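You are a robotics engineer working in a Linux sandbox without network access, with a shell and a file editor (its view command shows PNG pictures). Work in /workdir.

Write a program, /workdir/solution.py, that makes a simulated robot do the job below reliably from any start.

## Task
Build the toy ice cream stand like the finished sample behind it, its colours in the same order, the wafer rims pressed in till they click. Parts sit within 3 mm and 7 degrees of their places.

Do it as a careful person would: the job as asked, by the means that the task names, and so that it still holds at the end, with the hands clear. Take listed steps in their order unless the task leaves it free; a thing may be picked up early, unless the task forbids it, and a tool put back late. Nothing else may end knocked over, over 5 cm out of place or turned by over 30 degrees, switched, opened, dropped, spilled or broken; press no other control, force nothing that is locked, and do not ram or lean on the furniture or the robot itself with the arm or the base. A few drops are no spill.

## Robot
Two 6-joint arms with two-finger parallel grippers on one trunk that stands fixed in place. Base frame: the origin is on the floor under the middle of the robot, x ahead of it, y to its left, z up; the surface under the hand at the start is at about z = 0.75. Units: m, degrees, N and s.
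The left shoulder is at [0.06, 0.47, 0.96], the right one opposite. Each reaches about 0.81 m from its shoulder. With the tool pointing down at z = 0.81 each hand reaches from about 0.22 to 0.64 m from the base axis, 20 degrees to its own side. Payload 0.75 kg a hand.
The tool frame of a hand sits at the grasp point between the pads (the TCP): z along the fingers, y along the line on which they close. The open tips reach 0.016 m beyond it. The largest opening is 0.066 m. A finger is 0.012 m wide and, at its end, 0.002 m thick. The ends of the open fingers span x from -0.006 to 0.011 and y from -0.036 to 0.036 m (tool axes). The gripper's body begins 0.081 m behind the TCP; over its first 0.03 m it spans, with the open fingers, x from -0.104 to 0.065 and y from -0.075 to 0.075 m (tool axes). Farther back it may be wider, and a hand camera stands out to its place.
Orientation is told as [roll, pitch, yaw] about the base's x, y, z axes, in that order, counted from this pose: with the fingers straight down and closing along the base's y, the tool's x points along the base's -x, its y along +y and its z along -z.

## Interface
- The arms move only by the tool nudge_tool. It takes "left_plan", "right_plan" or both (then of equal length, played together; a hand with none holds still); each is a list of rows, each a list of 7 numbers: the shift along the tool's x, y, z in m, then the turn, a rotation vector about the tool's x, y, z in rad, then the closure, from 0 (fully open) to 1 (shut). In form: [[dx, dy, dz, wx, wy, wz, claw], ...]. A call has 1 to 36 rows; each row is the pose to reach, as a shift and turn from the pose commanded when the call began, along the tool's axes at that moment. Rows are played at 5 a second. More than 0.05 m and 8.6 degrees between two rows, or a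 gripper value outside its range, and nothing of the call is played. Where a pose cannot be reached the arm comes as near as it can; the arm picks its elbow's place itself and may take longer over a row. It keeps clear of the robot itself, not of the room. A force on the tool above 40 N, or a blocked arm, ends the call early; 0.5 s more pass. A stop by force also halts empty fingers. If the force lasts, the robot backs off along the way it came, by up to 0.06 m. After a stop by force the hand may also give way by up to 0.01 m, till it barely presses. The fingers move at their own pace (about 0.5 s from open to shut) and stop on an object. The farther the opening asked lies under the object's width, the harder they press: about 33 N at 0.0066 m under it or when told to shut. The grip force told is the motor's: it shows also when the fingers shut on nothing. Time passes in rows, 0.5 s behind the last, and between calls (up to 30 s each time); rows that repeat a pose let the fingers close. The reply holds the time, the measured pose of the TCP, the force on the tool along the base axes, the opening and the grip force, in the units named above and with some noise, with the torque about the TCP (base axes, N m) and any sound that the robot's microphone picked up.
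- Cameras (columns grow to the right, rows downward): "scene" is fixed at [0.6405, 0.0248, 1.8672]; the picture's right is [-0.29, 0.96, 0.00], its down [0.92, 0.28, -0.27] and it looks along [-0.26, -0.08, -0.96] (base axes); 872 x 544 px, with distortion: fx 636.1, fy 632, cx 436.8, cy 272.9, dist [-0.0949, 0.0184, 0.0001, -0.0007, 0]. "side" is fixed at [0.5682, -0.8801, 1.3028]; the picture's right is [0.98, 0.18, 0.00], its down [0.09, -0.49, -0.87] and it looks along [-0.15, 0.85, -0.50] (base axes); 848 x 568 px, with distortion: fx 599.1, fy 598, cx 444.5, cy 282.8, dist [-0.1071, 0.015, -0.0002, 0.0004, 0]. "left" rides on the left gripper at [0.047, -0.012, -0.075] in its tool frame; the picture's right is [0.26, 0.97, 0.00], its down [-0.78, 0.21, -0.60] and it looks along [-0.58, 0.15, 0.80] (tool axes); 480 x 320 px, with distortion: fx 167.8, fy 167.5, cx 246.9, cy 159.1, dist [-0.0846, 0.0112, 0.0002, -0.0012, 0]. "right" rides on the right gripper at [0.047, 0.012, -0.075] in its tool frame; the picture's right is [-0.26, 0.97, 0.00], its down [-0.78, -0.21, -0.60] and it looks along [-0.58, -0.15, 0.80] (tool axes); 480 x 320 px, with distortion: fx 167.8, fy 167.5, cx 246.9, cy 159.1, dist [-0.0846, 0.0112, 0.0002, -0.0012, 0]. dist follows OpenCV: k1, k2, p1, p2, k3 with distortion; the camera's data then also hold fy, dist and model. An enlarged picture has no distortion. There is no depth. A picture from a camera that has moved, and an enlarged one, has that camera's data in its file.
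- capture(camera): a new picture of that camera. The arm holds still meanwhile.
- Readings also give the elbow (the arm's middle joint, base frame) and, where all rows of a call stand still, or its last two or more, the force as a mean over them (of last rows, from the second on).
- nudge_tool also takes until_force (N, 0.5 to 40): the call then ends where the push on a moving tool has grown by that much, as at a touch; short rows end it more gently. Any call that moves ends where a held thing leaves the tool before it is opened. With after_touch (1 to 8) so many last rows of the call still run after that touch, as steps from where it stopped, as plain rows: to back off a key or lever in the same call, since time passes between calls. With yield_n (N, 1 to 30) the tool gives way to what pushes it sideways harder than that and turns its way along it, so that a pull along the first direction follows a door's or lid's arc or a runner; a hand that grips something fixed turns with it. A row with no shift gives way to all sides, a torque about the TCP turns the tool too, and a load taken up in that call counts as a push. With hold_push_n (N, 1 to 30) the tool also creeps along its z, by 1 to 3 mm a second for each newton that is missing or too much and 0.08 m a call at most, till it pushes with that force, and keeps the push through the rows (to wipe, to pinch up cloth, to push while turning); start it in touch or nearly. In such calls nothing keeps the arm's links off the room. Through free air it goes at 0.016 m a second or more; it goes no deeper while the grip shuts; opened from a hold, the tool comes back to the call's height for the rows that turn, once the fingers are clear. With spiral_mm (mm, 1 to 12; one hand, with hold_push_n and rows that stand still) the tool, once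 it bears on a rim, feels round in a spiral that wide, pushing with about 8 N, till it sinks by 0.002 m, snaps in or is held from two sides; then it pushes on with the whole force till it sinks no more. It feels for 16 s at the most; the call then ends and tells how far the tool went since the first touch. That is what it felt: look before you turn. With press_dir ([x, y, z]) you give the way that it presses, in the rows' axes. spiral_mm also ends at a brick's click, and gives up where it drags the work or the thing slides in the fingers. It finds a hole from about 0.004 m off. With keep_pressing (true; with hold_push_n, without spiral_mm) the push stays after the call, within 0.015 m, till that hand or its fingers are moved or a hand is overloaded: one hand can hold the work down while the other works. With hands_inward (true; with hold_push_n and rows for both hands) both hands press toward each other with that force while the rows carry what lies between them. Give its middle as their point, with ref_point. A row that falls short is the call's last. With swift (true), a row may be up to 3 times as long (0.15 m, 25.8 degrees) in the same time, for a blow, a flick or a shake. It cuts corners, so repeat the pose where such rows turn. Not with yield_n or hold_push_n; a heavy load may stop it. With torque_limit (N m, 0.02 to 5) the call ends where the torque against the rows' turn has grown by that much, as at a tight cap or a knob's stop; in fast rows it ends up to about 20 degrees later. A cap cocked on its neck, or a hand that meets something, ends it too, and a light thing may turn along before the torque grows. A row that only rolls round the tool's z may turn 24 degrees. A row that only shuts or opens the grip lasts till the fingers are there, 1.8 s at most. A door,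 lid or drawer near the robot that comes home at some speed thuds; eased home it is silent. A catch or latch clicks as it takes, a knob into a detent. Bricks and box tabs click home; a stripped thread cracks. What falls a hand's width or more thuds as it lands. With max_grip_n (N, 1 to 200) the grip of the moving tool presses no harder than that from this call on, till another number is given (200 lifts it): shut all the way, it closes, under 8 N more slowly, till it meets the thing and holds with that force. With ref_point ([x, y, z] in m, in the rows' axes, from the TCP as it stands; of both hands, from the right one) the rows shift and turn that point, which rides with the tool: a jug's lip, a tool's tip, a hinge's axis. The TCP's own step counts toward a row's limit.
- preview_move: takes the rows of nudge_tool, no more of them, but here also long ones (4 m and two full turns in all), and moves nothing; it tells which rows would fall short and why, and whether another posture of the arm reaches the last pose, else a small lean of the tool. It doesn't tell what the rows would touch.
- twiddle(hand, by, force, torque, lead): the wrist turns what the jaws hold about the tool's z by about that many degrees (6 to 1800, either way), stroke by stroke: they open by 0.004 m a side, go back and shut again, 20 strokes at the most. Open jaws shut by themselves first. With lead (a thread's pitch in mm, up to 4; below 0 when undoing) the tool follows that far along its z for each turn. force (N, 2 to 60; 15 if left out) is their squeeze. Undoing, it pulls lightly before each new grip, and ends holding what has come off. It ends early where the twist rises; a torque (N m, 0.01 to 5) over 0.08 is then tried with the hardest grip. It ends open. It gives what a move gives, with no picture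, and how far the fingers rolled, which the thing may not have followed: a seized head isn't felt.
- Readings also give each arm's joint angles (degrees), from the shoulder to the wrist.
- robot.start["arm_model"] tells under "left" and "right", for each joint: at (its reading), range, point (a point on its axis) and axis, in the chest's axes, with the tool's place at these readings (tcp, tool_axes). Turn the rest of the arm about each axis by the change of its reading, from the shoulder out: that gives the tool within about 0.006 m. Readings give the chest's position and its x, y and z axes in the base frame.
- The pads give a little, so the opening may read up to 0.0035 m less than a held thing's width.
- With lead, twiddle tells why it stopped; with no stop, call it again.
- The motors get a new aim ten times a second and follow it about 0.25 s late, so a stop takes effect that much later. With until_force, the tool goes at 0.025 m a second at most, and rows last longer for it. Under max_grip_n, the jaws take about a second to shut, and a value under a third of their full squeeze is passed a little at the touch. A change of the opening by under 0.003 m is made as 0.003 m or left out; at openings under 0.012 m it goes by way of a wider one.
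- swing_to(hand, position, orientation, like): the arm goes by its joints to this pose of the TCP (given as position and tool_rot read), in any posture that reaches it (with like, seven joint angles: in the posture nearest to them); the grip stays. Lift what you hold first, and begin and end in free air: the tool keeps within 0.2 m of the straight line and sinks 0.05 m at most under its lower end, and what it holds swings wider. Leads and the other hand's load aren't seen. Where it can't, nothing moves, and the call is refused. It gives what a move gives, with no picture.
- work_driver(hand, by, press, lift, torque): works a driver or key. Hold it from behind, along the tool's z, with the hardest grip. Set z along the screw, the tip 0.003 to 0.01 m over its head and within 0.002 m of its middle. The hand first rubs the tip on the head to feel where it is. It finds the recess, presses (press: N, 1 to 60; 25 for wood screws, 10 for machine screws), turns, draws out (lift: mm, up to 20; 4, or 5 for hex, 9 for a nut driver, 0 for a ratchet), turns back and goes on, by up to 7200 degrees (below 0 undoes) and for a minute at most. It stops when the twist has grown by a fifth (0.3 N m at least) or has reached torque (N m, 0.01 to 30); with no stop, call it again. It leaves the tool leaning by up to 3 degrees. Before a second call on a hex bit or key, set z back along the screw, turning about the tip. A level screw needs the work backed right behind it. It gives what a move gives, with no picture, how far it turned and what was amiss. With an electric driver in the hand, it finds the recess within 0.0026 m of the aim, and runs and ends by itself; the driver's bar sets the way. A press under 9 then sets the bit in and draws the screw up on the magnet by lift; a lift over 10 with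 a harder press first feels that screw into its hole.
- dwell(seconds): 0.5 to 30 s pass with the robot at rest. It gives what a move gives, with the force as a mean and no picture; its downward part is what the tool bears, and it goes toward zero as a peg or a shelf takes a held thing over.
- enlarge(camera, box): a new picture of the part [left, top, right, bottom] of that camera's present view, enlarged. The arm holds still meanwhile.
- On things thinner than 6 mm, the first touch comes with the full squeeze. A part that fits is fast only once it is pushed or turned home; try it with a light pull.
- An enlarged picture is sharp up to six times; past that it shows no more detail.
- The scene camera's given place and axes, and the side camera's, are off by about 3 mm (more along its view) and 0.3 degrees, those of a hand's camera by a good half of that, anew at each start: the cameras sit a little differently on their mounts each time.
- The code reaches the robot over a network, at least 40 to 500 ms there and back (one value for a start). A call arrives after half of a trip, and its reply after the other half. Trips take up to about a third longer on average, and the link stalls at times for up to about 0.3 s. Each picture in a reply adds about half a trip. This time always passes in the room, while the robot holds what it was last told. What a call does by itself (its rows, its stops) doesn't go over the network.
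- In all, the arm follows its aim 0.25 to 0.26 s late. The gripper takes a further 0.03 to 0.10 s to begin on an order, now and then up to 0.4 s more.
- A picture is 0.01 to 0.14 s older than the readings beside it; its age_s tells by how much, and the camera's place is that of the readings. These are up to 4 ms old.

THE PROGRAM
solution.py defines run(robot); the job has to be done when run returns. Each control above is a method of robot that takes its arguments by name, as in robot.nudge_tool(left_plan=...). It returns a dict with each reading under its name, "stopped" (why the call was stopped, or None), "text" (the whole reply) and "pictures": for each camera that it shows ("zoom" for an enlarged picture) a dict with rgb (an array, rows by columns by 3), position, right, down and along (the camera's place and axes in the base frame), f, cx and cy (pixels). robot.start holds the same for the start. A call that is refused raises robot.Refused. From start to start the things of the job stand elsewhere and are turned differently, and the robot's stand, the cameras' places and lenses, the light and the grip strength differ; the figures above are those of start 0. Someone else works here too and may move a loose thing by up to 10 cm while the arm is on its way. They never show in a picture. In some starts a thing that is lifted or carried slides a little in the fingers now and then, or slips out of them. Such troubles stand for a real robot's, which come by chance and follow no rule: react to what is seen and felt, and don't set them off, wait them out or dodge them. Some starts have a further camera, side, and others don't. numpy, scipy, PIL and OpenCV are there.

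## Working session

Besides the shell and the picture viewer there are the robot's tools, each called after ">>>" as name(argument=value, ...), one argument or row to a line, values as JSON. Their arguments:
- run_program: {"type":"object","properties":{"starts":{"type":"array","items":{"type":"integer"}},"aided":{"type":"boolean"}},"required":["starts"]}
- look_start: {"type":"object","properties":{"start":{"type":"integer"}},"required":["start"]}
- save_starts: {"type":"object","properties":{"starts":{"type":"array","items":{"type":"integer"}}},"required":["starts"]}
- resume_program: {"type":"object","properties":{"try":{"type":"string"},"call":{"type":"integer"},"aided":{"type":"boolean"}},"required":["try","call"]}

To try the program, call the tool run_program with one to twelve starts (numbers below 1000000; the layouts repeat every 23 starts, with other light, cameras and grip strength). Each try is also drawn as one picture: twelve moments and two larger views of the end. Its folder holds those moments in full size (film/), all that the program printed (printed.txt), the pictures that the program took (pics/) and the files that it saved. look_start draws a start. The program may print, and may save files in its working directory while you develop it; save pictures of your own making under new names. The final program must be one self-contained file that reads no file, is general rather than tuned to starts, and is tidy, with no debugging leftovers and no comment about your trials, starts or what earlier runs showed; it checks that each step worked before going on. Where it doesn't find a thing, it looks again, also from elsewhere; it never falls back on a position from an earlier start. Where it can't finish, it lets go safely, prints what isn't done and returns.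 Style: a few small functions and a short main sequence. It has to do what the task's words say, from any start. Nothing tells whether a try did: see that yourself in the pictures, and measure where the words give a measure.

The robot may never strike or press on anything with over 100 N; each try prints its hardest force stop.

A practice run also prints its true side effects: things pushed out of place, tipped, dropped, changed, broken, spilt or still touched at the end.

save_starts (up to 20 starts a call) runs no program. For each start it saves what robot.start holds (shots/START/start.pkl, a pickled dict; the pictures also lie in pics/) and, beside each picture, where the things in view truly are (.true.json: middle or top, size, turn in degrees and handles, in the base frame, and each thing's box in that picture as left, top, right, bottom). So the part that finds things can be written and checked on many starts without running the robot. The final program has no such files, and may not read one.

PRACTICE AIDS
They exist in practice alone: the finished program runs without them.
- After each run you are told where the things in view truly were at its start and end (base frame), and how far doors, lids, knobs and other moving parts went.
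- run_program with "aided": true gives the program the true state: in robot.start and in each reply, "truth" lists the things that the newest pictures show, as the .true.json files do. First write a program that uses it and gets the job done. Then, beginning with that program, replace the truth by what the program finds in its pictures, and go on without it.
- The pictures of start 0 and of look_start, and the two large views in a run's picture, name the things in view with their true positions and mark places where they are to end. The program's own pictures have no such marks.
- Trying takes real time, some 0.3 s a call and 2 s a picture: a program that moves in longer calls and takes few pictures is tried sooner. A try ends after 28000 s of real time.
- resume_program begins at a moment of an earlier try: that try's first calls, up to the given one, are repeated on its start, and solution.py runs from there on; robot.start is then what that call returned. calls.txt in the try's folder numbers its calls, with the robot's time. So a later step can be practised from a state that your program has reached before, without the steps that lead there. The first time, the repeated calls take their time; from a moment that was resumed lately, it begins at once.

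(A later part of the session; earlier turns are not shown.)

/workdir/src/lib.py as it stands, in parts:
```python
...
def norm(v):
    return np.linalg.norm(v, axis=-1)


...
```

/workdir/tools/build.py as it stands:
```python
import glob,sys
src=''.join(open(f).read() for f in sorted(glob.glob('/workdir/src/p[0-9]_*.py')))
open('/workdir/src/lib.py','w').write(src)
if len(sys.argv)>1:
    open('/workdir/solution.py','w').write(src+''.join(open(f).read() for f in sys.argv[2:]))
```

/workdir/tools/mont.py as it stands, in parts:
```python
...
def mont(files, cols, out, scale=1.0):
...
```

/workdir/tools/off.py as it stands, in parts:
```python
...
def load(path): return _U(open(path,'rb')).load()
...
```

>>> run_program(
  starts=[310,311,312,313,314],
)

```text
start 310: the program ran to its end; ended at 1036 s after 654 calls; force stops 0; side effects: none; picture: runs/071_start310/film.png
truly, at the start (base frame, m): stand base middle [0.558, -0.029, 0.758], turned -98.0 degrees; cone deck middle [0.428, -0.056, 0.755], turned -84.0 degrees; stand pillar middle [0.662, -0.128, 0.79], turned 158.0 degrees; stand pillar middle [0.291, -0.213, 0.79], turned 77.0 degrees; wafer cone middle [0.309, 0.231, 0.771], turned 51.0 degrees; ice cream scoop middle [0.653, -0.443, 0.776], turned -54.0 degrees; wafer cone middle [0.629, 0.216, 0.762], turned 135.0 degrees; ice cream scoop middle [0.436, -0.359, 0.776], turned -26.0 degrees; wafer cone middle [0.641, 0.03, 0.77], turned -89.0 degrees; ice cream scoop middle [0.509, -0.245, 0.776], turned 43.0 degrees; wafer rim middle [0.503, 0.404, 0.758], turned 35.0 degrees; wafer rim middle [0.362, 0.244, 0.758], turned -91.0 degrees; wafer rim middle [0.586, 0.231, 0.758], turned -86.0 degrees; peg board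 middle [0.587, -0.3, 0.759], turned -90.0 degrees; wooden cone stand middle [0.717, 0.28, 0.783], turned -107.0 degrees
truly, at the end (base frame, m): stand base middle [0.559, -0.028, 0.758], turned -97.0 degrees; cone deck middle [0.56, -0.028, 0.823], turned -97.0 degrees; stand pillar middle [0.545, -0.135, 0.794], turned -157.0 degrees; stand pillar middle [0.573, 0.079, 0.794], turned 143.0 degrees; wafer cone middle [0.569, 0.04, 0.811], turned -37.0 degrees; ice cream scoop middle [0.568, 0.039, 0.867], turned -102.0 degrees; wafer cone middle [0.551, -0.095, 0.811], turned 83.0 degrees; ice cream scoop middle [0.56, -0.028, 0.867], turned -146.0 degrees; wafer cone middle [0.56, -0.028, 0.811], turned -37.0 degrees; ice cream scoop middle [0.552, -0.095, 0.866], turned 69.0 degrees; wafer rim middle [0.551, -0.095, 0.846], turned -97.0 degrees; wafer rim middle [0.56, -0.028, 0.846], turned 142.0 degrees; wafer rim middle [0.569, 0.04, 0.846], turned -157.0 degrees; crocodile tail middle [0.374, -0.65, 0.77], turned -94.0 degrees; crocodile back middle [0.477, -0.64, 0.768], turned -88.0 degrees; wheel axle middle [0.357, -0.84, 0.772], turned -86.0 degrees
The stand is built.

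start 311: the program ran to its end; ended at 1217 s after 633 calls; force stops 0; side effects: none; picture: runs/071_start311/film.png
truly, at the start (base frame, m): stand base middle [0.527, 0.054, 0.758], turned -88.0 degrees; cone deck middle [0.382, 0.045, 0.755], turned 90.0 degrees; stand pillar middle [0.445, -0.112, 0.79], turned -61.0 degrees; stand pillar middle [0.294, 0.018, 0.79], turned -27.0 degrees; wafer cone middle [0.558, 0.209, 0.762], turned 87.0 degrees; ice cream scoop middle [0.316, -0.18, 0.776], turned -166.0 degrees; wafer cone middle [0.589, 0.499, 0.762], turned 109.0 degrees; ice cream scoop middle [0.636, 0.094, 0.776], turned 168.0 degrees; wafer cone middle [0.381, 0.016, 0.772], turned -176.0 degrees; ice cream scoop middle [0.418, -0.259, 0.776], turned 3.0 degrees; wafer rim middle [0.337, 0.431, 0.758], turned -75.0 degrees; wafer rim middle [0.342, 0.291, 0.758], turned -108.0 degrees; wafer rim middle [0.429, 0.272, 0.758], turned -88.0 degrees; peg board middle [0.537, -0.25, 0.759], turned -90.0 degrees; wooden cone stand middle [0.545, 0.355, 0.783], turned -88.0 degrees
truly, at the end (base frame, m): stand base middle [0.526, 0.052, 0.758], turned -88.0 degrees; cone deck middle [0.526, 0.052, 0.823], turned 92.0 degrees; stand pillar middle [0.529, -0.056, 0.794], turned -148.0 degrees; stand pillar middle [0.522, 0.16, 0.794], turned -28.0 degrees; wafer cone middle [0.523, 0.12, 0.811], turned 92.0 degrees; ice cream scoop middle [0.523, 0.121, 0.867], turned -43.0 degrees; wafer cone middle [0.528, -0.016, 0.811], turned 32.0 degrees; ice cream scoop middle [0.526, 0.052, 0.866], turned 120.0 degrees; wafer cone middle [0.526, 0.052, 0.811], turned 152.0 degrees; ice cream scoop middle [0.529, -0.016, 0.867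], turned 136.0 degrees; wafer rim middle [0.528, -0.016, 0.846], turned 32.0 degrees; wafer rim middle [0.526, 0.052, 0.846], turned 32.0 degrees; wafer rim middle [0.523, 0.12, 0.846], turned -148.0 degrees; crocodile tail middle [0.324, -0.6, 0.77], turned -94.0 degrees; crocodile back middle [0.427, -0.59, 0.768], turned -88.0 degrees; wheel axle middle [0.307, -0.79, 0.772], turned -86.0 degrees
The stand is built.

start 312: the program ran to its end; ended at 1079 s after 611 calls; force stops 0; side effects: none; picture: runs/071_start312/film.png
truly, at the start (base frame, m): stand base middle [0.494, 0.043, 0.758], turned -90.0 degrees; cone deck middle [0.301, 0.1, 0.755], turned -93.0 degrees; stand pillar middle [0.622, -0.077, 0.79], turned 119.0 degrees; stand pillar middle [0.351, -0.223, 0.79], turned -96.0 degrees; wafer cone middle [0.642, 0.514, 0.762], turned -35.0 degrees; ice cream scoop middle [0.661, -0.252, 0.776], turned 78.0 degrees; wafer cone middle [0.347, 0.335, 0.762], turned -33.0 degrees; ice cream scoop middle [0.577, -0.421, 0.776], turned 96.0 degrees; wafer cone middle [0.535, 0.058, 0.778], turned 143.0 degrees; ice cream scoop middle [0.395, -0.139, 0.776], turned 31.0 degrees; wafer rim middle [0.385, 0.436, 0.758], turned -109.0 degrees; wafer rim middle [0.454, 0.332, 0.758], turned -88.0 degrees; wafer rim middle [0.434, 0.246, 0.758], turned -94.0 degrees; wooden cone stand middle [0.575, 0.385, 0.783], turned -82.0 degrees; peg board middle [0.537, -0.25, 0.759], turned -90.0 degrees
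truly, at the end (base frame, m): stand base middle [0.493, 0.042, 0.758], turned -90.0 degrees; cone deck middle [0.494, 0.041, 0.823], turned 90.0 degrees; stand pillar middle [0.493, 0.15, 0.794], turned -30.0 degrees; stand pillar middle [0.494, -0.066, 0.794], turned -150.0 degrees; wafer cone middle [0.494, -0.027, 0.811], turned -90.0 degrees; ice cream scoop middle [0.494, 0.109, 0.867], turned 54.0 degrees; wafer cone middle [0.494, 0.109, 0.811], turned -90.0 degrees; ice cream scoop middle [0.494, 0.042, 0.867], turned 42.0 degrees; wafer cone middle [0.494, 0.041, 0.811], turned 30.0 degrees; ice cream scoop middle [0.495, -0.026, 0.867], turned -43.0 degrees; wafer rim middle [0.494, -0.027, 0.846], turned -31.0 degrees; wafer rim middle [0.494, 0.109, 0.846], turned -150.0 degrees; wafer rim middle [0.494, 0.041, 0.846], turned -30.0 degrees; crocodile tail middle [0.324, -0.6, 0.77], turned -94.0 degrees; crocodile back middle [0.427, -0.59, 0.768], turned -88.0 degrees; wheel axle middle [0.307, -0.79, 0.772], turned -86.0 degrees
The stand is built.

start 313: the program ran to its end; ended at 1190 s after 690 calls; force stops 0; side effects: none; picture: runs/071_start313/film.png
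truly, at the start (base frame, m): stand base middle [0.513, 0.022, 0.758], turned -96.0 degrees; cone deck middle [0.384, 0.04, 0.755], turned 81.0 degrees; stand pillar middle [0.272, 0.011, 0.79], turned -129.0 degrees; stand pillar middle [0.631, 0.06, 0.79], turned -151.0 degrees; wafer cone middle [0.366, 0.362, 0.762], turned -120.0 degrees; ice cream scoop middle [0.674, -0.212, 0.776], turned -75.0 degrees; wafer cone middle [0.551, 0.174, 0.771], turned -29.0 degrees; ice cream scoop middle [0.437, -0.395, 0.776], turned -3.0 degrees; wafer cone middle [0.636, 0.27, 0.762], turned -65.0 degrees; ice cream scoop middle [0.31, -0.151, 0.776], turned -96.0 degrees; wafer rim middle [0.428, 0.444, 0.758], turned -89.0 degrees; wafer rim middle [0.43, 0.35, 0.758], turned -81.0 degrees; wafer rim middle [0.409, 0.25, 0.758], turned -62.0 degrees; wooden cone stand middle [0.569, 0.336, 0.783], turned -113.0 degrees; peg board middle [0.537, -0.25, 0.759], turned -90.0 degrees
truly, at the end (base frame, m): stand base middle [0.513, 0.021, 0.758], turned -96.0 degrees; cone deck middle [0.514, 0.021, 0.823], turned -96.0 degrees; stand pillar middle [0.501, -0.086, 0.794], turned 144.0 degrees; stand pillar middle [0.525, 0.128, 0.794], turned -96.0 degrees; wafer cone middle [0.514, 0.021, 0.811], turned -96.0 degrees; ice cream scoop middle [0.522, 0.089, 0.867], turned -119.0 degrees; wafer cone middle [0.521, 0.088, 0.811], turned -156.0 degrees; ice cream scoop middle [0.514, 0.021, 0.867], turned 83.0 degrees; wafer cone middle [0.506, -0.047, 0.811], turned -36.0 degrees; ice cream scoop middle [0.507, -0.046, 0.867], turned 180.0 degrees; wafer rim middle [0.506, -0.047, 0.846], turned 24.0 degrees; wafer rim middle [0.521, 0.088, 0.846], turned -155.0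 degrees; wafer rim middle [0.514, 0.021, 0.846], turned -156.0 degrees; crocodile tail middle [0.324, -0.6, 0.77], turned -94.0 degrees; crocodile back middle [0.427, -0.59, 0.768], turned -88.0 degrees; wheel axle middle [0.307, -0.79, 0.772], turned -86.0 degrees
Trying again: the deck is not where it was
Trying again: the rim does not sit in its place
The stand is built.

start 314: the program ran to its end; ended at 1024 s after 604 calls; force stops 0; side effects: none; picture: runs/071_start314/film.png
truly, at the start (base frame, m): stand base middle [0.508, 0.063, 0.758], turned -90.0 degrees; cone deck middle [0.329, 0.038, 0.755], turned -109.0 degrees; stand pillar middle [0.615, -0.027, 0.79], turned -36.0 degrees; stand pillar middle [0.469, -0.314, 0.79], turned 56.0 degrees; wafer cone middle [0.511, 0.537, 0.759], turned 171.0 degrees; ice cream scoop middle [0.385, -0.163, 0.776], turned -152.0 degrees; wafer cone middle [0.308, 0.334, 0.762], turned 175.0 degrees; ice cream scoop middle [0.285, -0.177, 0.776], turned -74.0 degrees; wafer cone middle [0.5, 0.291, 0.764], turned 115.0 degrees; ice cream scoop middle [0.646, -0.292, 0.776], turned 82.0 degrees; wafer rim middle [0.375, 0.438, 0.758], turned -30.0 degrees; wafer rim middle [0.462, 0.343, 0.758], turned -95.0 degrees; wafer rim middle [0.446, 0.26, 0.758], turned -81.0 degrees; wooden cone stand middle [0.57, 0.323, 0.783], turned -101.0 degrees; peg board middle [0.537, -0.25, 0.759], turned -90.0 degrees
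truly, at the end (base frame, m): stand base middle [0.507, 0.061, 0.758], turned -90.0 degrees; cone deck middle [0.508, 0.061, 0.823], turned -90.0 degrees; stand pillar middle [0.508, 0.169, 0.794], turned 30.0 degrees; stand pillar middle [0.506, -0.047, 0.794], turned -90.0 degrees; wafer cone middle [0.508, 0.129, 0.811], turned 90.0 degrees; ice cream scoop middle [0.508, 0.129, 0.867], turned 180.0 degrees; wafer cone middle [0.508, 0.061, 0.811], turned 30.0 degrees; ice cream scoop middle [0.508, 0.062, 0.867], turned 99.0 degrees; wafer cone middle [0.507, -0.007, 0.811], turned -30.0 degrees; ice cream scoop middle [0.508, -0.007, 0.867], turned 111.0 degrees; wafer rim middle [0.507, -0.007, 0.846], turned 90.0 degrees; wafer rim middle [0.508, 0.129, 0.846], turned 150.0 degrees; wafer rim middle [0.508, 0.061, 0.846], turned -30.0 degrees; crocodile tail middle [0.324, -0.6, 0.77], turned -94.0 degrees; crocodile back middle [0.427, -0.59, 0.768], turned -88.0 degrees; wheel axle middle [0.307, -0.79, 0.772], turned -86.0 degrees
The stand is built.
```

>>> run_program(
  starts=[315,316,317,307,308],
)

```text
start 315: the program ran to its end; ended at 1317 s after 800 calls; force stops 0; side effects: none; picture: runs/072_start315/film.png
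truly, at the start (base frame, m): stand base middle [0.466, 0.065, 0.758], turned -80.0 degrees; cone deck middle [0.302, -0.08, 0.755], turned -100.0 degrees; stand pillar middle [0.418, -0.114, 0.79], turned -157.0 degrees; stand pillar middle [0.66, -0.267, 0.79], turned 64.0 degrees; wafer cone middle [0.316, 0.414, 0.762], turned -149.0 degrees; ice cream scoop middle [0.365, -0.31, 0.776], turned 120.0 degrees; wafer cone middle [0.507, 0.198, 0.762], turned 66.0 degrees; ice cream scoop middle [0.664, -0.181, 0.776], turned 86.0 degrees; wafer cone middle [0.351, 0.206, 0.762], turned -108.0 degrees; ice cream scoop middle [0.589, -0.153, 0.776], turned 74.0 degrees; wafer rim middle [0.377, 0.468, 0.758], turned 33.0 degrees; wafer rim middle [0.346, 0.292, 0.758], turned -116.0 degrees; wafer rim middle [0.305, 0.217, 0.758], turned -99.0 degrees; wooden cone stand middle [0.487, 0.35, 0.783], turned -90.0 degrees; peg board middle [0.487, -0.25, 0.759], turned -90.0 degrees; approved sample middle [0.702, 0.05, 0.846], turned -90.0 degrees
truly, at the end (base frame, m): stand base middle [0.465, 0.063, 0.758], turned -80.0 degrees; cone deck middle [0.466, 0.063, 0.823], turned 100.0 degrees; stand pillar middle [0.447, 0.169, 0.794], turned 100.0 degrees; stand pillar middle [0.483, -0.043, 0.794], turned 160.0 degrees; wafer cone middle [0.454, 0.13, 0.811], turned 100.0 degrees; ice cream scoop middle [0.455, 0.13, 0.867], turned 108.0 degrees; wafer cone middle [0.466, 0.063, 0.811], turned -140.0 degrees; ice cream scoop middle [0.466, 0.063, 0.867], turned 122.0 degrees; wafer cone middle [0.477, -0.004, 0.811], turned -20.0 degrees; ice cream scoop middle [0.478, -0.004, 0.867], turned 104.0 degrees; wafer rim middle [0.454, 0.13, 0.846], turned -140.0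 degrees; wafer rim middle [0.477, -0.004, 0.846], turned 157.0 degrees; wafer rim middle [0.466, 0.063, 0.846], turned -20.0 degrees; crocodile tail middle [0.274, -0.6, 0.77], turned -94.0 degrees; crocodile back middle [0.377, -0.59, 0.768], turned -88.0 degrees; wheel axle middle [0.257, -0.79, 0.772], turned -86.0 degrees
Trying again: the deck has been moved
Trying again: the base is not where it was
Trying again: the deck does not sit in its place
The stand is built.

start 316: the program ran to its end; ended at 1088 s after 635 calls; force stops 0; side effects: none; picture: runs/072_start316/film.png
truly, at the start (base frame, m): stand base middle [0.51, -0.023, 0.758], turned -92.0 degrees; cone deck middle [0.383, -0.024, 0.755], turned -92.0 degrees; stand pillar middle [0.306, 0.067, 0.79], turned -24.0 degrees; stand pillar middle [0.37, -0.262, 0.79], turned -77.0 degrees; wafer cone middle [0.433, 0.06, 0.762], turned -161.0 degrees; ice cream scoop middle [0.667, -0.45, 0.776], turned 30.0 degrees; wafer cone middle [0.34, 0.267, 0.762], turned 168.0 degrees; ice cream scoop middle [0.636, -0.253, 0.776], turned -166.0 degrees; wafer cone middle [0.334, -0.078, 0.768], turned -137.0 degrees; ice cream scoop middle [0.618, -0.356, 0.776], turned -145.0 degrees; wafer rim middle [0.446, 0.344, 0.758], turned -94.0 degrees; wafer rim middle [0.442, 0.258, 0.758], turned -100.0 degrees; wafer rim middle [0.337, 0.171, 0.758], turned -90.0 degrees; wooden cone stand middle [0.537, 0.25, 0.783], turned -90.0 degrees; peg board middle [0.537, -0.35, 0.759], turned -90.0 degrees
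truly, at the end (base frame, m): stand base middle [0.509, -0.023, 0.758], turned -93.0 degrees; cone deck middle [0.51, -0.023, 0.823], turned -93.0 degrees; stand pillar middle [0.514, 0.085, 0.794], turned -33.0 degrees; stand pillar middle [0.505, -0.131, 0.794], turned 87.0 degrees; wafer cone middle [0.513, 0.045, 0.811], turned -153.0 degrees; ice cream scoop middle [0.514, 0.045, 0.867], turned 15.0 degrees; wafer cone middle [0.51, -0.023, 0.811], turned 147.0 degrees; ice cream scoop middle [0.511, -0.023, 0.867], turned -138.0 degrees; wafer cone middle [0.507, -0.091, 0.811], turned 87.0 degrees; ice cream scoop middle [0.507, -0.091, 0.866], turned -108.0 degrees; wafer rim middle [0.513, 0.045, 0.846], turned -152.0 degrees; wafer rim middle [0.51, -0.023, 0.846], turned -153.0 degrees; wafer rim middle [0.507, -0.091, 0.846], turned 146.0 degrees; crocodile tail middle [0.324, -0.7, 0.77], turned -94.0 degrees; crocodile back middle [0.427, -0.69, 0.768], turned -88.0 degrees; end cap middle [0.458, 0.685, 0.76], turned -90.0 degrees
Trying again: the rim is not where it was
The stand is built.

start 317: the program ran to its end; ended at 1119 s after 690 calls; force stops 0; side effects: none; picture: runs/072_start317/film.png
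truly, at the start (base frame, m): stand base middle [0.507, 0.05, 0.758], turned -90.0 degrees; cone deck middle [0.321, 0.117, 0.755], turned 101.0 degrees; stand pillar middle [0.47, -0.297, 0.79], turned -108.0 degrees; stand pillar middle [0.356, -0.076, 0.79], turned -128.0 degrees; wafer cone middle [0.51, 0.242, 0.762], turned 36.0 degrees; ice cream scoop middle [0.544, -0.142, 0.781], turned 30.0 degrees; wafer cone middle [0.651, 0.338, 0.762], turned 125.0 degrees; ice cream scoop middle [0.642, 0.011, 0.776], turned 110.0 degrees; wafer cone middle [0.353, 0.536, 0.762], turned -174.0 degrees; ice cream scoop middle [0.433, -0.211, 0.776], turned 68.0 degrees; wafer rim middle [0.349, 0.451, 0.758], turned -113.0 degrees; wafer rim middle [0.407, 0.365, 0.758], turned -86.0 degrees; wafer rim middle [0.457, 0.264, 0.758], turned -72.0 degrees; wooden cone stand middle [0.564, 0.365, 0.783], turned -82.0 degrees; peg board middle [0.56, -0.215, 0.759], turned -77.0 degrees
truly, at the end (base frame, m): stand base middle [0.506, 0.048, 0.758], turned -91.0 degrees; cone deck middle [0.507, 0.048, 0.823], turned -91.0 degrees; stand pillar middle [0.505, -0.06, 0.794], turned -31.0 degrees; stand pillar middle [0.508, 0.156, 0.794], turned -151.0 degrees; wafer cone middle [0.507, 0.048, 0.811], turned -91.0 degrees; ice cream scoop middle [0.507, 0.115, 0.867], turned 16.0 degrees; wafer cone middle [0.506, -0.02, 0.811], turned 149.0 degrees; ice cream scoop middle [0.507, 0.047, 0.867], turned 160.0 degrees; wafer cone middle [0.508, 0.116, 0.811], turned 29.0 degrees; ice cream scoop middle [0.506, -0.02, 0.866], turned -146.0 degrees; wafer rim middle [0.507, 0.048, 0.846], turned -30.0 degrees; wafer rim middle [0.506, -0.02, 0.846], turned -31.0 degrees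; wafer rim middle [0.508, 0.116, 0.846], turned -151.0 degrees; crocodile tail middle [0.324, -0.6, 0.77], turned -94.0 degrees; crocodile back middle [0.427, -0.59, 0.768], turned -88.0 degrees; wheel axle middle [0.307, -0.79, 0.772], turned -86.0 degrees
The stand is built.

start 307: the program ran to its end; ended at 1060 s after 604 calls; force stops 0; side effects: none; picture: runs/072_start307/film.png
truly, at the start (base frame, m): stand base middle [0.572, 0.17, 0.758], turned 86.0 degrees; cone deck middle [0.417, 0.135, 0.755], turned -80.0 degrees; stand pillar middle [0.261, 0.166, 0.79], turned 4.0 degrees; stand pillar middle [0.318, -0.127, 0.79], turned 15.0 degrees; wafer cone middle [0.609, 0.594, 0.762], turned 94.0 degrees; ice cream scoop middle [0.44, -0.067, 0.776], turned -162.0 degrees; wafer cone middle [0.402, 0.303, 0.762], turned 47.0 degrees; ice cream scoop middle [0.642, -0.106, 0.776], turned 4.0 degrees; wafer cone middle [0.333, 0.22, 0.762], turned -177.0 degrees; ice cream scoop middle [0.634, -0.262, 0.776], turned 38.0 degrees; wafer rim middle [0.314, 0.466, 0.758], turned -99.0 degrees; wafer rim middle [0.41, 0.48, 0.758], turned -68.0 degrees; wafer rim middle [0.341, 0.371, 0.758], turned -45.0 degrees; peg board middle [0.537, -0.15, 0.759], turned -90.0 degrees; wooden cone stand middle [0.537, 0.45, 0.783], turned -90.0 degrees
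truly, at the end (base frame, m): stand base middle [0.57, 0.172, 0.758], turned 86.0 degrees; cone deck middle [0.571, 0.172, 0.823], turned 86.0 degrees; stand pillar middle [0.578, 0.28, 0.794], turned -94.0 degrees; stand pillar middle [0.563, 0.064, 0.794], turned 26.0 degrees; wafer cone middle [0.571, 0.172, 0.811], turned 146.0 degrees; ice cream scoop middle [0.566, 0.105, 0.867], turned -108.0 degrees; wafer cone middle [0.567, 0.105, 0.811], turned 86.0 degrees; ice cream scoop middle [0.572, 0.172, 0.867], turned 160.0 degrees; wafer cone middle [0.576, 0.24, 0.811], turned -34.0 degrees; ice cream scoop middle [0.575, 0.24, 0.866], turned -18.0 degrees; wafer rim middle [0.571, 0.172, 0.846], turned 28.0 degrees; wafer rim middle [0.576, 0.24, 0.846], turned -94.0 degrees; wafer rim middle [0.567, 0.105, 0.846], turned 146.0 degrees; wheel axle middle [0.307, -0.69, 0.772], turned -86.0 degrees; crocodile tail middle [0.324, -0.5, 0.77], turned -94.0 degrees; crocodile back middle [0.427, -0.49, 0.768], turned -88.0 degrees
The stand is built.

start 308: the program ran to its end; ended at 922 s after 529 calls; force stops 0; side effects: none; picture: runs/072_start308/film.png
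truly, at the start (base frame, m): stand base middle [0.517, -0.07, 0.758], turned -90.0 degrees; cone deck middle [0.364, -0.043, 0.755], turned 70.0 degrees; stand pillar middle [0.62, -0.206, 0.79], turned -125.0 degrees; stand pillar middle [0.465, -0.299, 0.79], turned 45.0 degrees; wafer cone middle [0.404, 0.251, 0.762], turned -150.0 degrees; ice cream scoop middle [0.694, -0.569, 0.774], turned 12.0 degrees; wafer cone middle [0.296, 0.199, 0.767], turned 10.0 degrees; ice cream scoop middle [0.602, -0.269, 0.773], turned 64.0 degrees; wafer cone middle [0.49, 0.093, 0.762], turned -106.0 degrees; ice cream scoop middle [0.369, -0.328, 0.776], turned -64.0 degrees; wafer rim middle [0.404, 0.36, 0.758], turned -176.0 degrees; wafer rim middle [0.332, 0.248, 0.758], turned -71.0 degrees; wafer rim middle [0.353, 0.165, 0.758], turned -55.0 degrees; peg board middle [0.593, -0.363, 0.759], turned -62.0 degrees; wooden cone stand middle [0.537, 0.25, 0.783], turned -90.0 degrees
truly, at the end (base frame, m): stand base middle [0.515, -0.072, 0.758], turned -90.0 degrees; cone deck middle [0.516, -0.071, 0.823], turned 90.0 degrees; stand pillar middle [0.515, 0.036, 0.794], turned -150.0 degrees; stand pillar middle [0.516, -0.18, 0.794], turned 30.0 degrees; wafer cone middle [0.516, -0.139, 0.811], turned -90.0 degrees; ice cream scoop middle [0.516, -0.003, 0.867], turned -27.0 degrees; wafer cone middle [0.516, -0.071, 0.811], turned -30.0 degrees; ice cream scoop middle [0.516, -0.071, 0.867], turned 129.0 degrees; wafer cone middle [0.516, -0.003, 0.811], turned 90.0 degrees; ice cream scoop middle [0.516, -0.139, 0.866], turned 143.0 degrees; wafer rim middle [0.516, -0.071, 0.846], turned -150.0 degrees; wafer rim middle [0.516, -0.003, 0.846], turned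 30.0 degrees; wafer rim middle [0.516, -0.139, 0.846], turned -30.0 degrees; crocodile tail middle [0.324, -0.7, 0.77], turned -94.0 degrees; crocodile back middle [0.427, -0.69, 0.768], turned -88.0 degrees; end cap middle [0.458, 0.685, 0.76], turned -90.0 degrees
The stand is built.
```

```bash
cd /workdir; cat tools/off.py
```

```text
"""offline helpers: exec lib+hooks, load states and pictures of a run"""
import sys,glob,json,os,re
import numpy as np,cv2
os.system('python /workdir/tools/build.py')
exec(open('/workdir/src/lib.py').read()); 
_src=open('/workdir/dev/hooks.py').read()
import pickle
np.set_printoptions(precision=1,suppress=True,linewidth=200)
class _S: pass
SPY=_S()
class _U(pickle.Unpickler):
    def persistent_load(s,p): return SPY if p[0]=='spy' else globals()[p[1]] if p[0]=='cls' else SHAPES[p[1]]
def _vs(s,d): s.__dict__.update(d); s.rgb=s.rgb.astype(np.float32)
View.__setstate__=_vs
def load(path): return _U(open(path,'rb')).load()
def pics(run):
    calls=[int(l.split()[0]) for l in open(run+'/calls.txt') if l.split()[-1] in('capture','enlarge')]
    fs=sorted(glob.glob(run+'/pics/*.png'),key=lambda f:int(os.path.basename(f).split('_')[0]))[4:]
    fs=[f for f in fs if not os.path.basename(f).startswith('000')]
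    return dict(zip(calls,fs))
def picture(f):
    d=json.load(open(f[:-3]+'json')); d['rgb']=cv2.imread(f)[...,::-1]; return d
```

```bash
cd /workdir; md5sum solution.py final_064.py; ls runs/072_start315 runs/072_start315/film; ls runs/072_start315/pics | tail -5; for d in runs/071_start* runs/072_start*; do echo "$d: $(tr '\n' '|' < $d/printed.txt)"; done; cat tools/mont.py; grep -c -E "snap|click" runs/072_start315/calls.txt; head -5 runs/072_start315/calls.txt
```

```text
ae500354b51c0be453631b369b226673  solution.py
ae500354b51c0be453631b369b226673  final_064.py
runs/072_start315:
calls.txt
film
film.png
pics
printed.txt
solution.py

runs/072_start315/film:
00_0s.png
01_45s.png
02_126s.png
03_200s.png
04_292s.png
05_443s.png
06_644s.png
07_759s.png
08_932s.png
09_1072s.png
10_1225s.png
11_1317s.png
842_zoom.png
843_scene.json
843_scene.png
844_zoom.json
844_zoom.png
runs/071_start310: The stand is built.|
runs/071_start311: The stand is built.|
runs/071_start312: The stand is built.|
runs/071_start313: Trying again: the deck is not where it was|Trying again: the rim does not sit in its place|The stand is built.|
runs/071_start314: The stand is built.|
runs/072_start307: The stand is built.|
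runs/072_start308: The stand is built.|
runs/072_start315: Trying again: the deck has been moved|Trying again: the base is not where it was|Trying again: the deck does not sit in its place|The stand is built.|
runs/072_start316: Trying again: the rim is not where it was|The stand is built.|
runs/072_start317: The stand is built.|
import sys, cv2, numpy as np
def mont(files, cols, out, scale=1.0):
    ims=[cv2.imread(f) if isinstance(f,str) else f for f in files]
    ims=[cv2.resize(i,None,fx=scale,fy=scale,interpolation=cv2.INTER_AREA if scale<1 else cv2.INTER_CUBIC) for i in ims]
    h=max(i.shape[0] for i in ims); w=max(i.shape[1] for i in ims)
    rows=(len(ims)+cols-1)//cols
    M=np.zeros((rows*h,cols*w,3),np.uint8)
    for k,i in enumerate(ims):
        M[k//cols*h:k//cols*h+i.shape[0],k%cols*w:k%cols*w+i.shape[1]]=i
    cv2.imwrite(out,M)
if __name__=='__main__':
    mont(sys.argv[4:],int(sys.argv[2]),sys.argv[1],float(sys.argv[3]))
0
1 3.8 s nudge_tool
2 7.9 s nudge_tool
3 8.0 s capture
4 8.7 s enlarge
5 9.0 s enlarge
```

View /workdir/runs/072_start315/film.png

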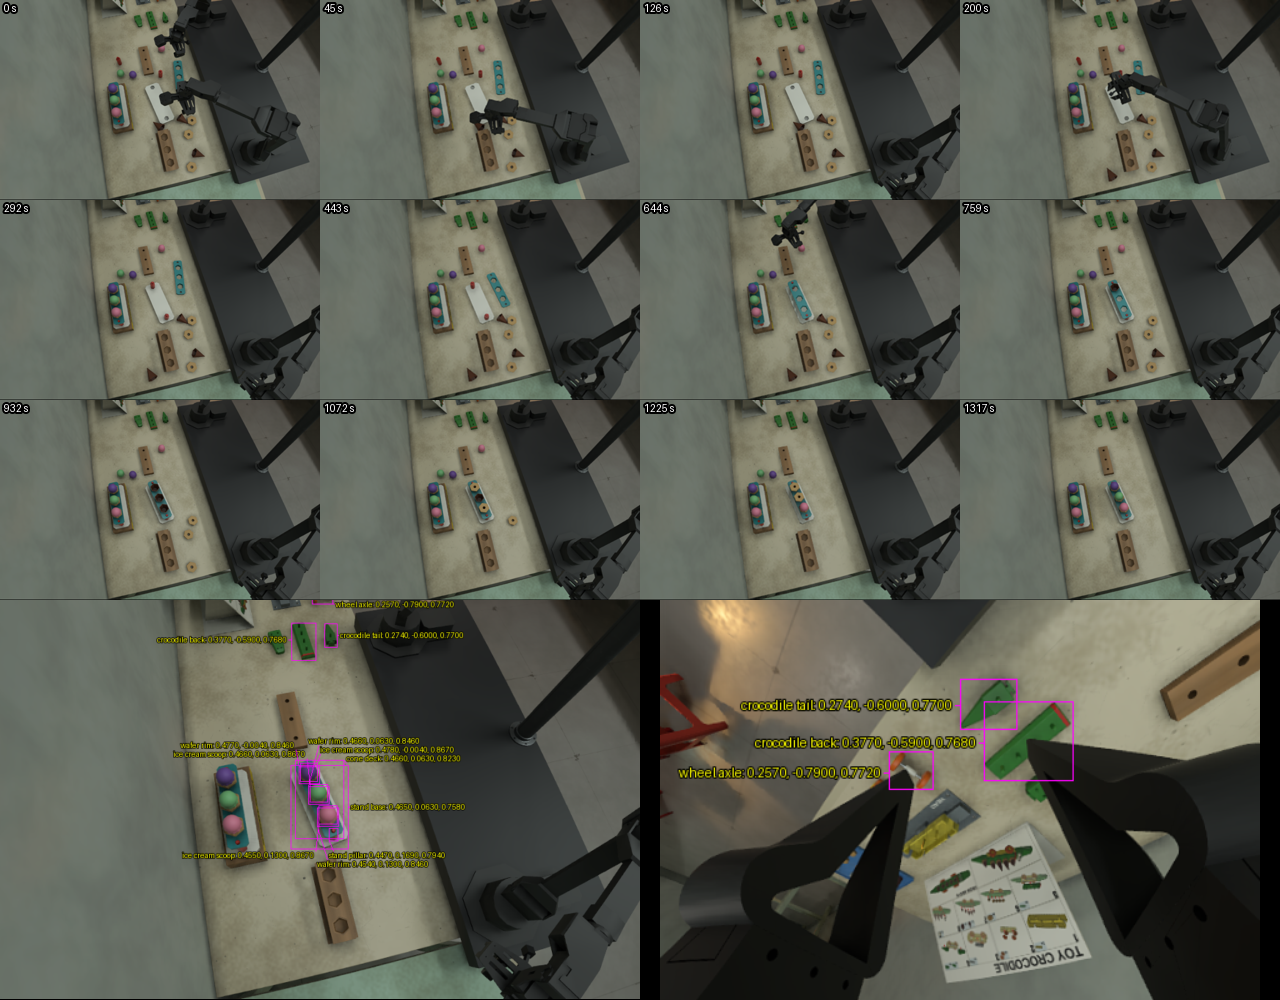

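```bash
cd /workdir; cat > tools/ends.py <<'EOF'
import glob,json,sys,cv2,numpy as np
sys.path.insert(0,'tools'); from mont import mont
B={310:(.559,-.028),311:(.526,.052),312:(.493,.042),313:(.513,.021),314:(.507,.061),315:(.465,.063),316:(.509,-.023),317:(.506,.048),307:(.57,.172),308:(.515,-.072)}
ims=[]
for s,(x,y) in B.items():
    d=glob.glob(f'runs/07[12]_start{s}')[0]
    f=max(glob.glob(d+'/pics/*_scene.png'),key=lambda f:int(f.split('/')[-1].split('_')[0]))
    c=json.load(open(f[:-3]+'json')); im=cv2.imread(f)
    R=np.array([c['right'],c['down'],c['along']]); P=np.array(c['position'])
    def pr(p):
        v=R@(np.array(p)-P); return [c['cx']+c['f']*v[0]/v[2], c['cy']+c['f']*v[1]/v[2]]
    src=np.float32([pr((x+.33,y+.2,.86)),pr((x+.33,y-.2,.86)),pr((x-.08,y-.2,.86)),pr((x-.08,y+.2,.86))])
    o=cv2.warpPerspective(im,cv2.getPerspectiveTransform(src,np.float32([[0,0],[300,0],[300,308],[0,308]])),(300,308),flags=cv2.INTER_CUBIC)
    cv2.putText(o,str(s),(4,20),0,.7,(0,255,255),2); ims.append(o)
mont(ims,5,'v/a.png')
EOF
python tools/ends.py
python - <<'EOF'
import numpy as np
# base (x,y,yaw), deck(x,y,yaw), pillars, cones, rims (x,y,yaw), scoops (x,y)
E={310:[(559,-28,-97),[(560,-28,-97)],[(545,-135,-157),(573,79,143)],[(569,40,-37),(551,-95,83),(560,-28,-37)],[(551,-95,-97),(560,-28,142),(569,40,-157)],[(568,39),(560,-28),(552,-95)]],
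311:[(526,52,-88),[(526,52,92)],[(529,-56,-148),(522,160,-28)],[(523,120,92),(528,-16,32),(526,52,152)],[(528,-16,32),(526,52,32),(523,120,-148)],[(523,121),(526,52),(529,-16)]],
312:[(493,42,-90),[(494,41,90)],[(493,150,-30),(494,-66,-150)],[(494,-27,-90),(494,109,-90),(494,41,30)],[(494,-27,-31),(494,109,-150),(494,41,-30)],[(494,109),(494,42),(495,-26)]],
313:[(513,21,-96),[(514,21,-96)],[(501,-86,144),(525,128,-96)],[(514,21,-96),(521,88,-156),(506,-47,-36)],[(506,-47,24),(521,88,-155),(514,21,-156)],[(522,89),(514,21),(507,-46)]],
314:[(507,61,-90),[(508,61,-90)],[(508,169,30),(506,-47,-90)],[(508,129,90),(508,61,30),(507,-7,-30)],[(507,-7,90),(508,129,150),(508,61,-30)],[(508,129),(508,62),(508,-7)]],
315:[(465,63,-80),[(466,63,100)],[(447,169,100),(483,-43,160)],[(454,130,100),(466,63,-140),(477,-4,-20)],[(454,130,-140),(477,-4,157),(466,63,-20)],[(455,130),(466,63),(478,-4)]],
316:[(509,-23,-93),[(510,-23,-93)],[(514,85,-33),(505,-131,87)],[(513,45,-153),(510,-23,147),(507,-91,87)],[(513,45,-152),(510,-23,-153),(507,-91,146)],[(514,45),(511,-23),(507,-91)]],
317:[(506,48,-91),[(507,48,-91)],[(505,-60,-31),(508,156,-151)],[(507,48,-91),(506,-20,149),(508,116,29)],[(507,48,-30),(506,-20,-31),(508,116,-151)],[(507,115),(507,47),(506,-20)]],
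307:[(570,172,86),[(571,172,86)],[(578,280,-94),(563,64,26)],[(571,172,146),(567,105,86),(576,240,-34)],[(571,172,28),(576,240,-94),(567,105,146)],[(566,105),(572,172),(575,240)]],
308:[(515,-72,-90),[(516,-71,90)],[(515,36,-150),(516,-180,30)],[(516,-139,-90),(516,-71,-30),(516,-3,90)],[(516,-71,-150),(516,-3,30),(516,-139,-30)],[(516,-3),(516,-71),(516,-139)]]}
for s,(b,*g) in E.items():
    u=np.array([np.cos(np.radians(b[2])),np.sin(np.radians(b[2]))]); off=[];yaw=[]
    for parts,slots,sym in zip(g,[(0,),(-108,108)]+[(-68,0,68)]*3,(180,60,60,60,0)):
        for p in parts:
            off.append(min(np.linalg.norm(np.array(p[:2])-b[:2]-k*u) for k in slots))
            if sym: yaw.append(abs((p[2]-b[2]+sym/2)%sym-sym/2))
    print(s,round(max(off),1),'mm',max(yaw),'deg')
EOF
```

```text
310 1.8 mm 1.0 deg
311 1.2 mm 0.0 deg
312 2.0 mm 1.0 deg
313 1.9 mm 1.0 deg
314 1.4 mm 0.0 deg
315 1.8 mm 3.0 deg
316 2.0 mm 1.0 deg
317 1.4 mm 1.0 deg
307 2.0 mm 2.0 deg
308 1.4 mm 0.0 deg
```

View /workdir/v/a.png

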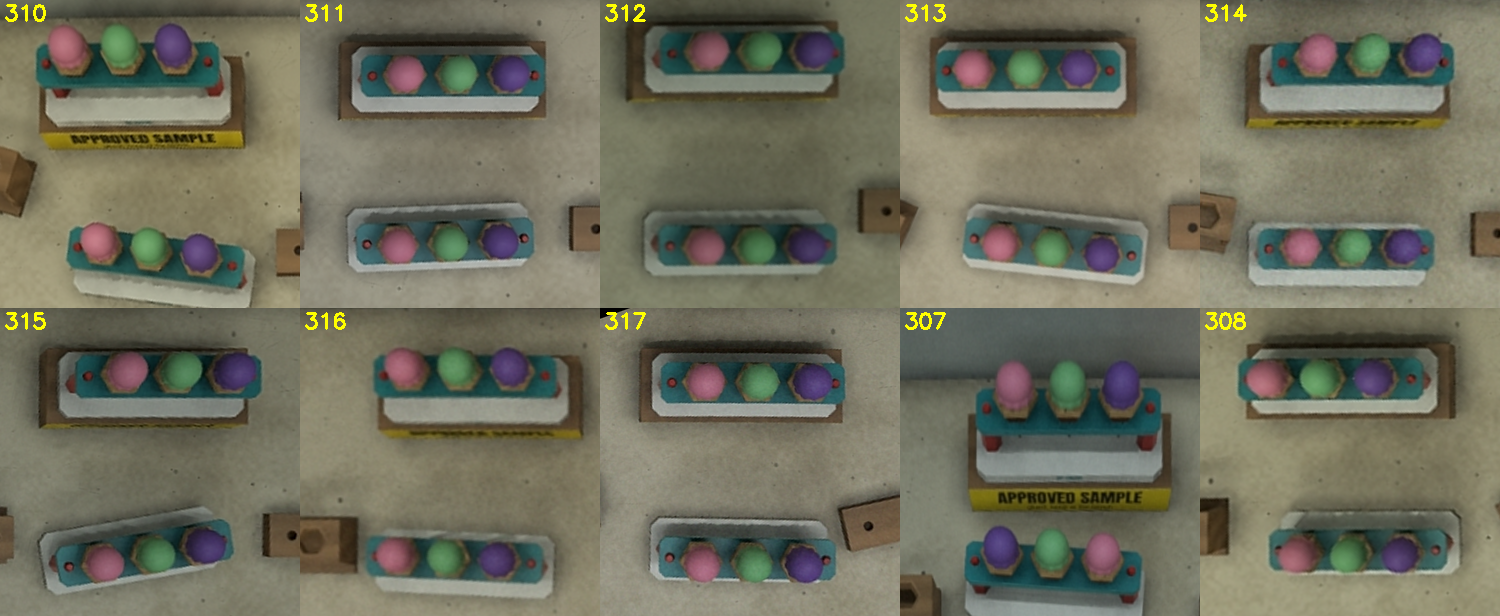

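>>> look_start(
  start=307,
)

```text
clock: 0.0
left_position: [0.387, 0.3261, 1.0445]
left_tool_rot: [0.5, 1.0, 0.0]
left_contact_force: [0.2, 0.5, 0.0]
left_wrist_torque: [-0.04, 0.02, -0.01]
left_finger_gap: 0.0661
left_grip_force: 0.1
left_joint angles: [23.8, 0.4, 0.0, 92.4, 0.0, 88.3, 23.7]
left_elbow: [0.1172, 0.445, 1.2599]
right_position: [0.3445, -0.0693, 1.0092]
right_tool_rot: [-1.0, 0.9, 0.5]
right_contact_force: [0.0, 0.3, 0.5]
right_wrist_torque: [-0.01, 0.01, 0.01]
right_finger_gap: 0.0661
right_grip_force: 0.0
right_joint angles: [54.6, 28.7, 0.0, 58.5, 0.1, 94.2, 54.0]
right_elbow: [0.1738, -0.3099, 1.1941]
chest position: [-0.0001, -0.0001, 0.9601]
chest axes: [[1.0, 0.0, 0.0], [0.0, 1.0, 0.0], [0.0, 0.0, 1.0]]
pictures: runs/073_start307/pics/000_scene.png, runs/073_start307/pics/000_right.png, runs/073_start307/pics/000_left.png, runs/073_start307/pics/000_side.png
```

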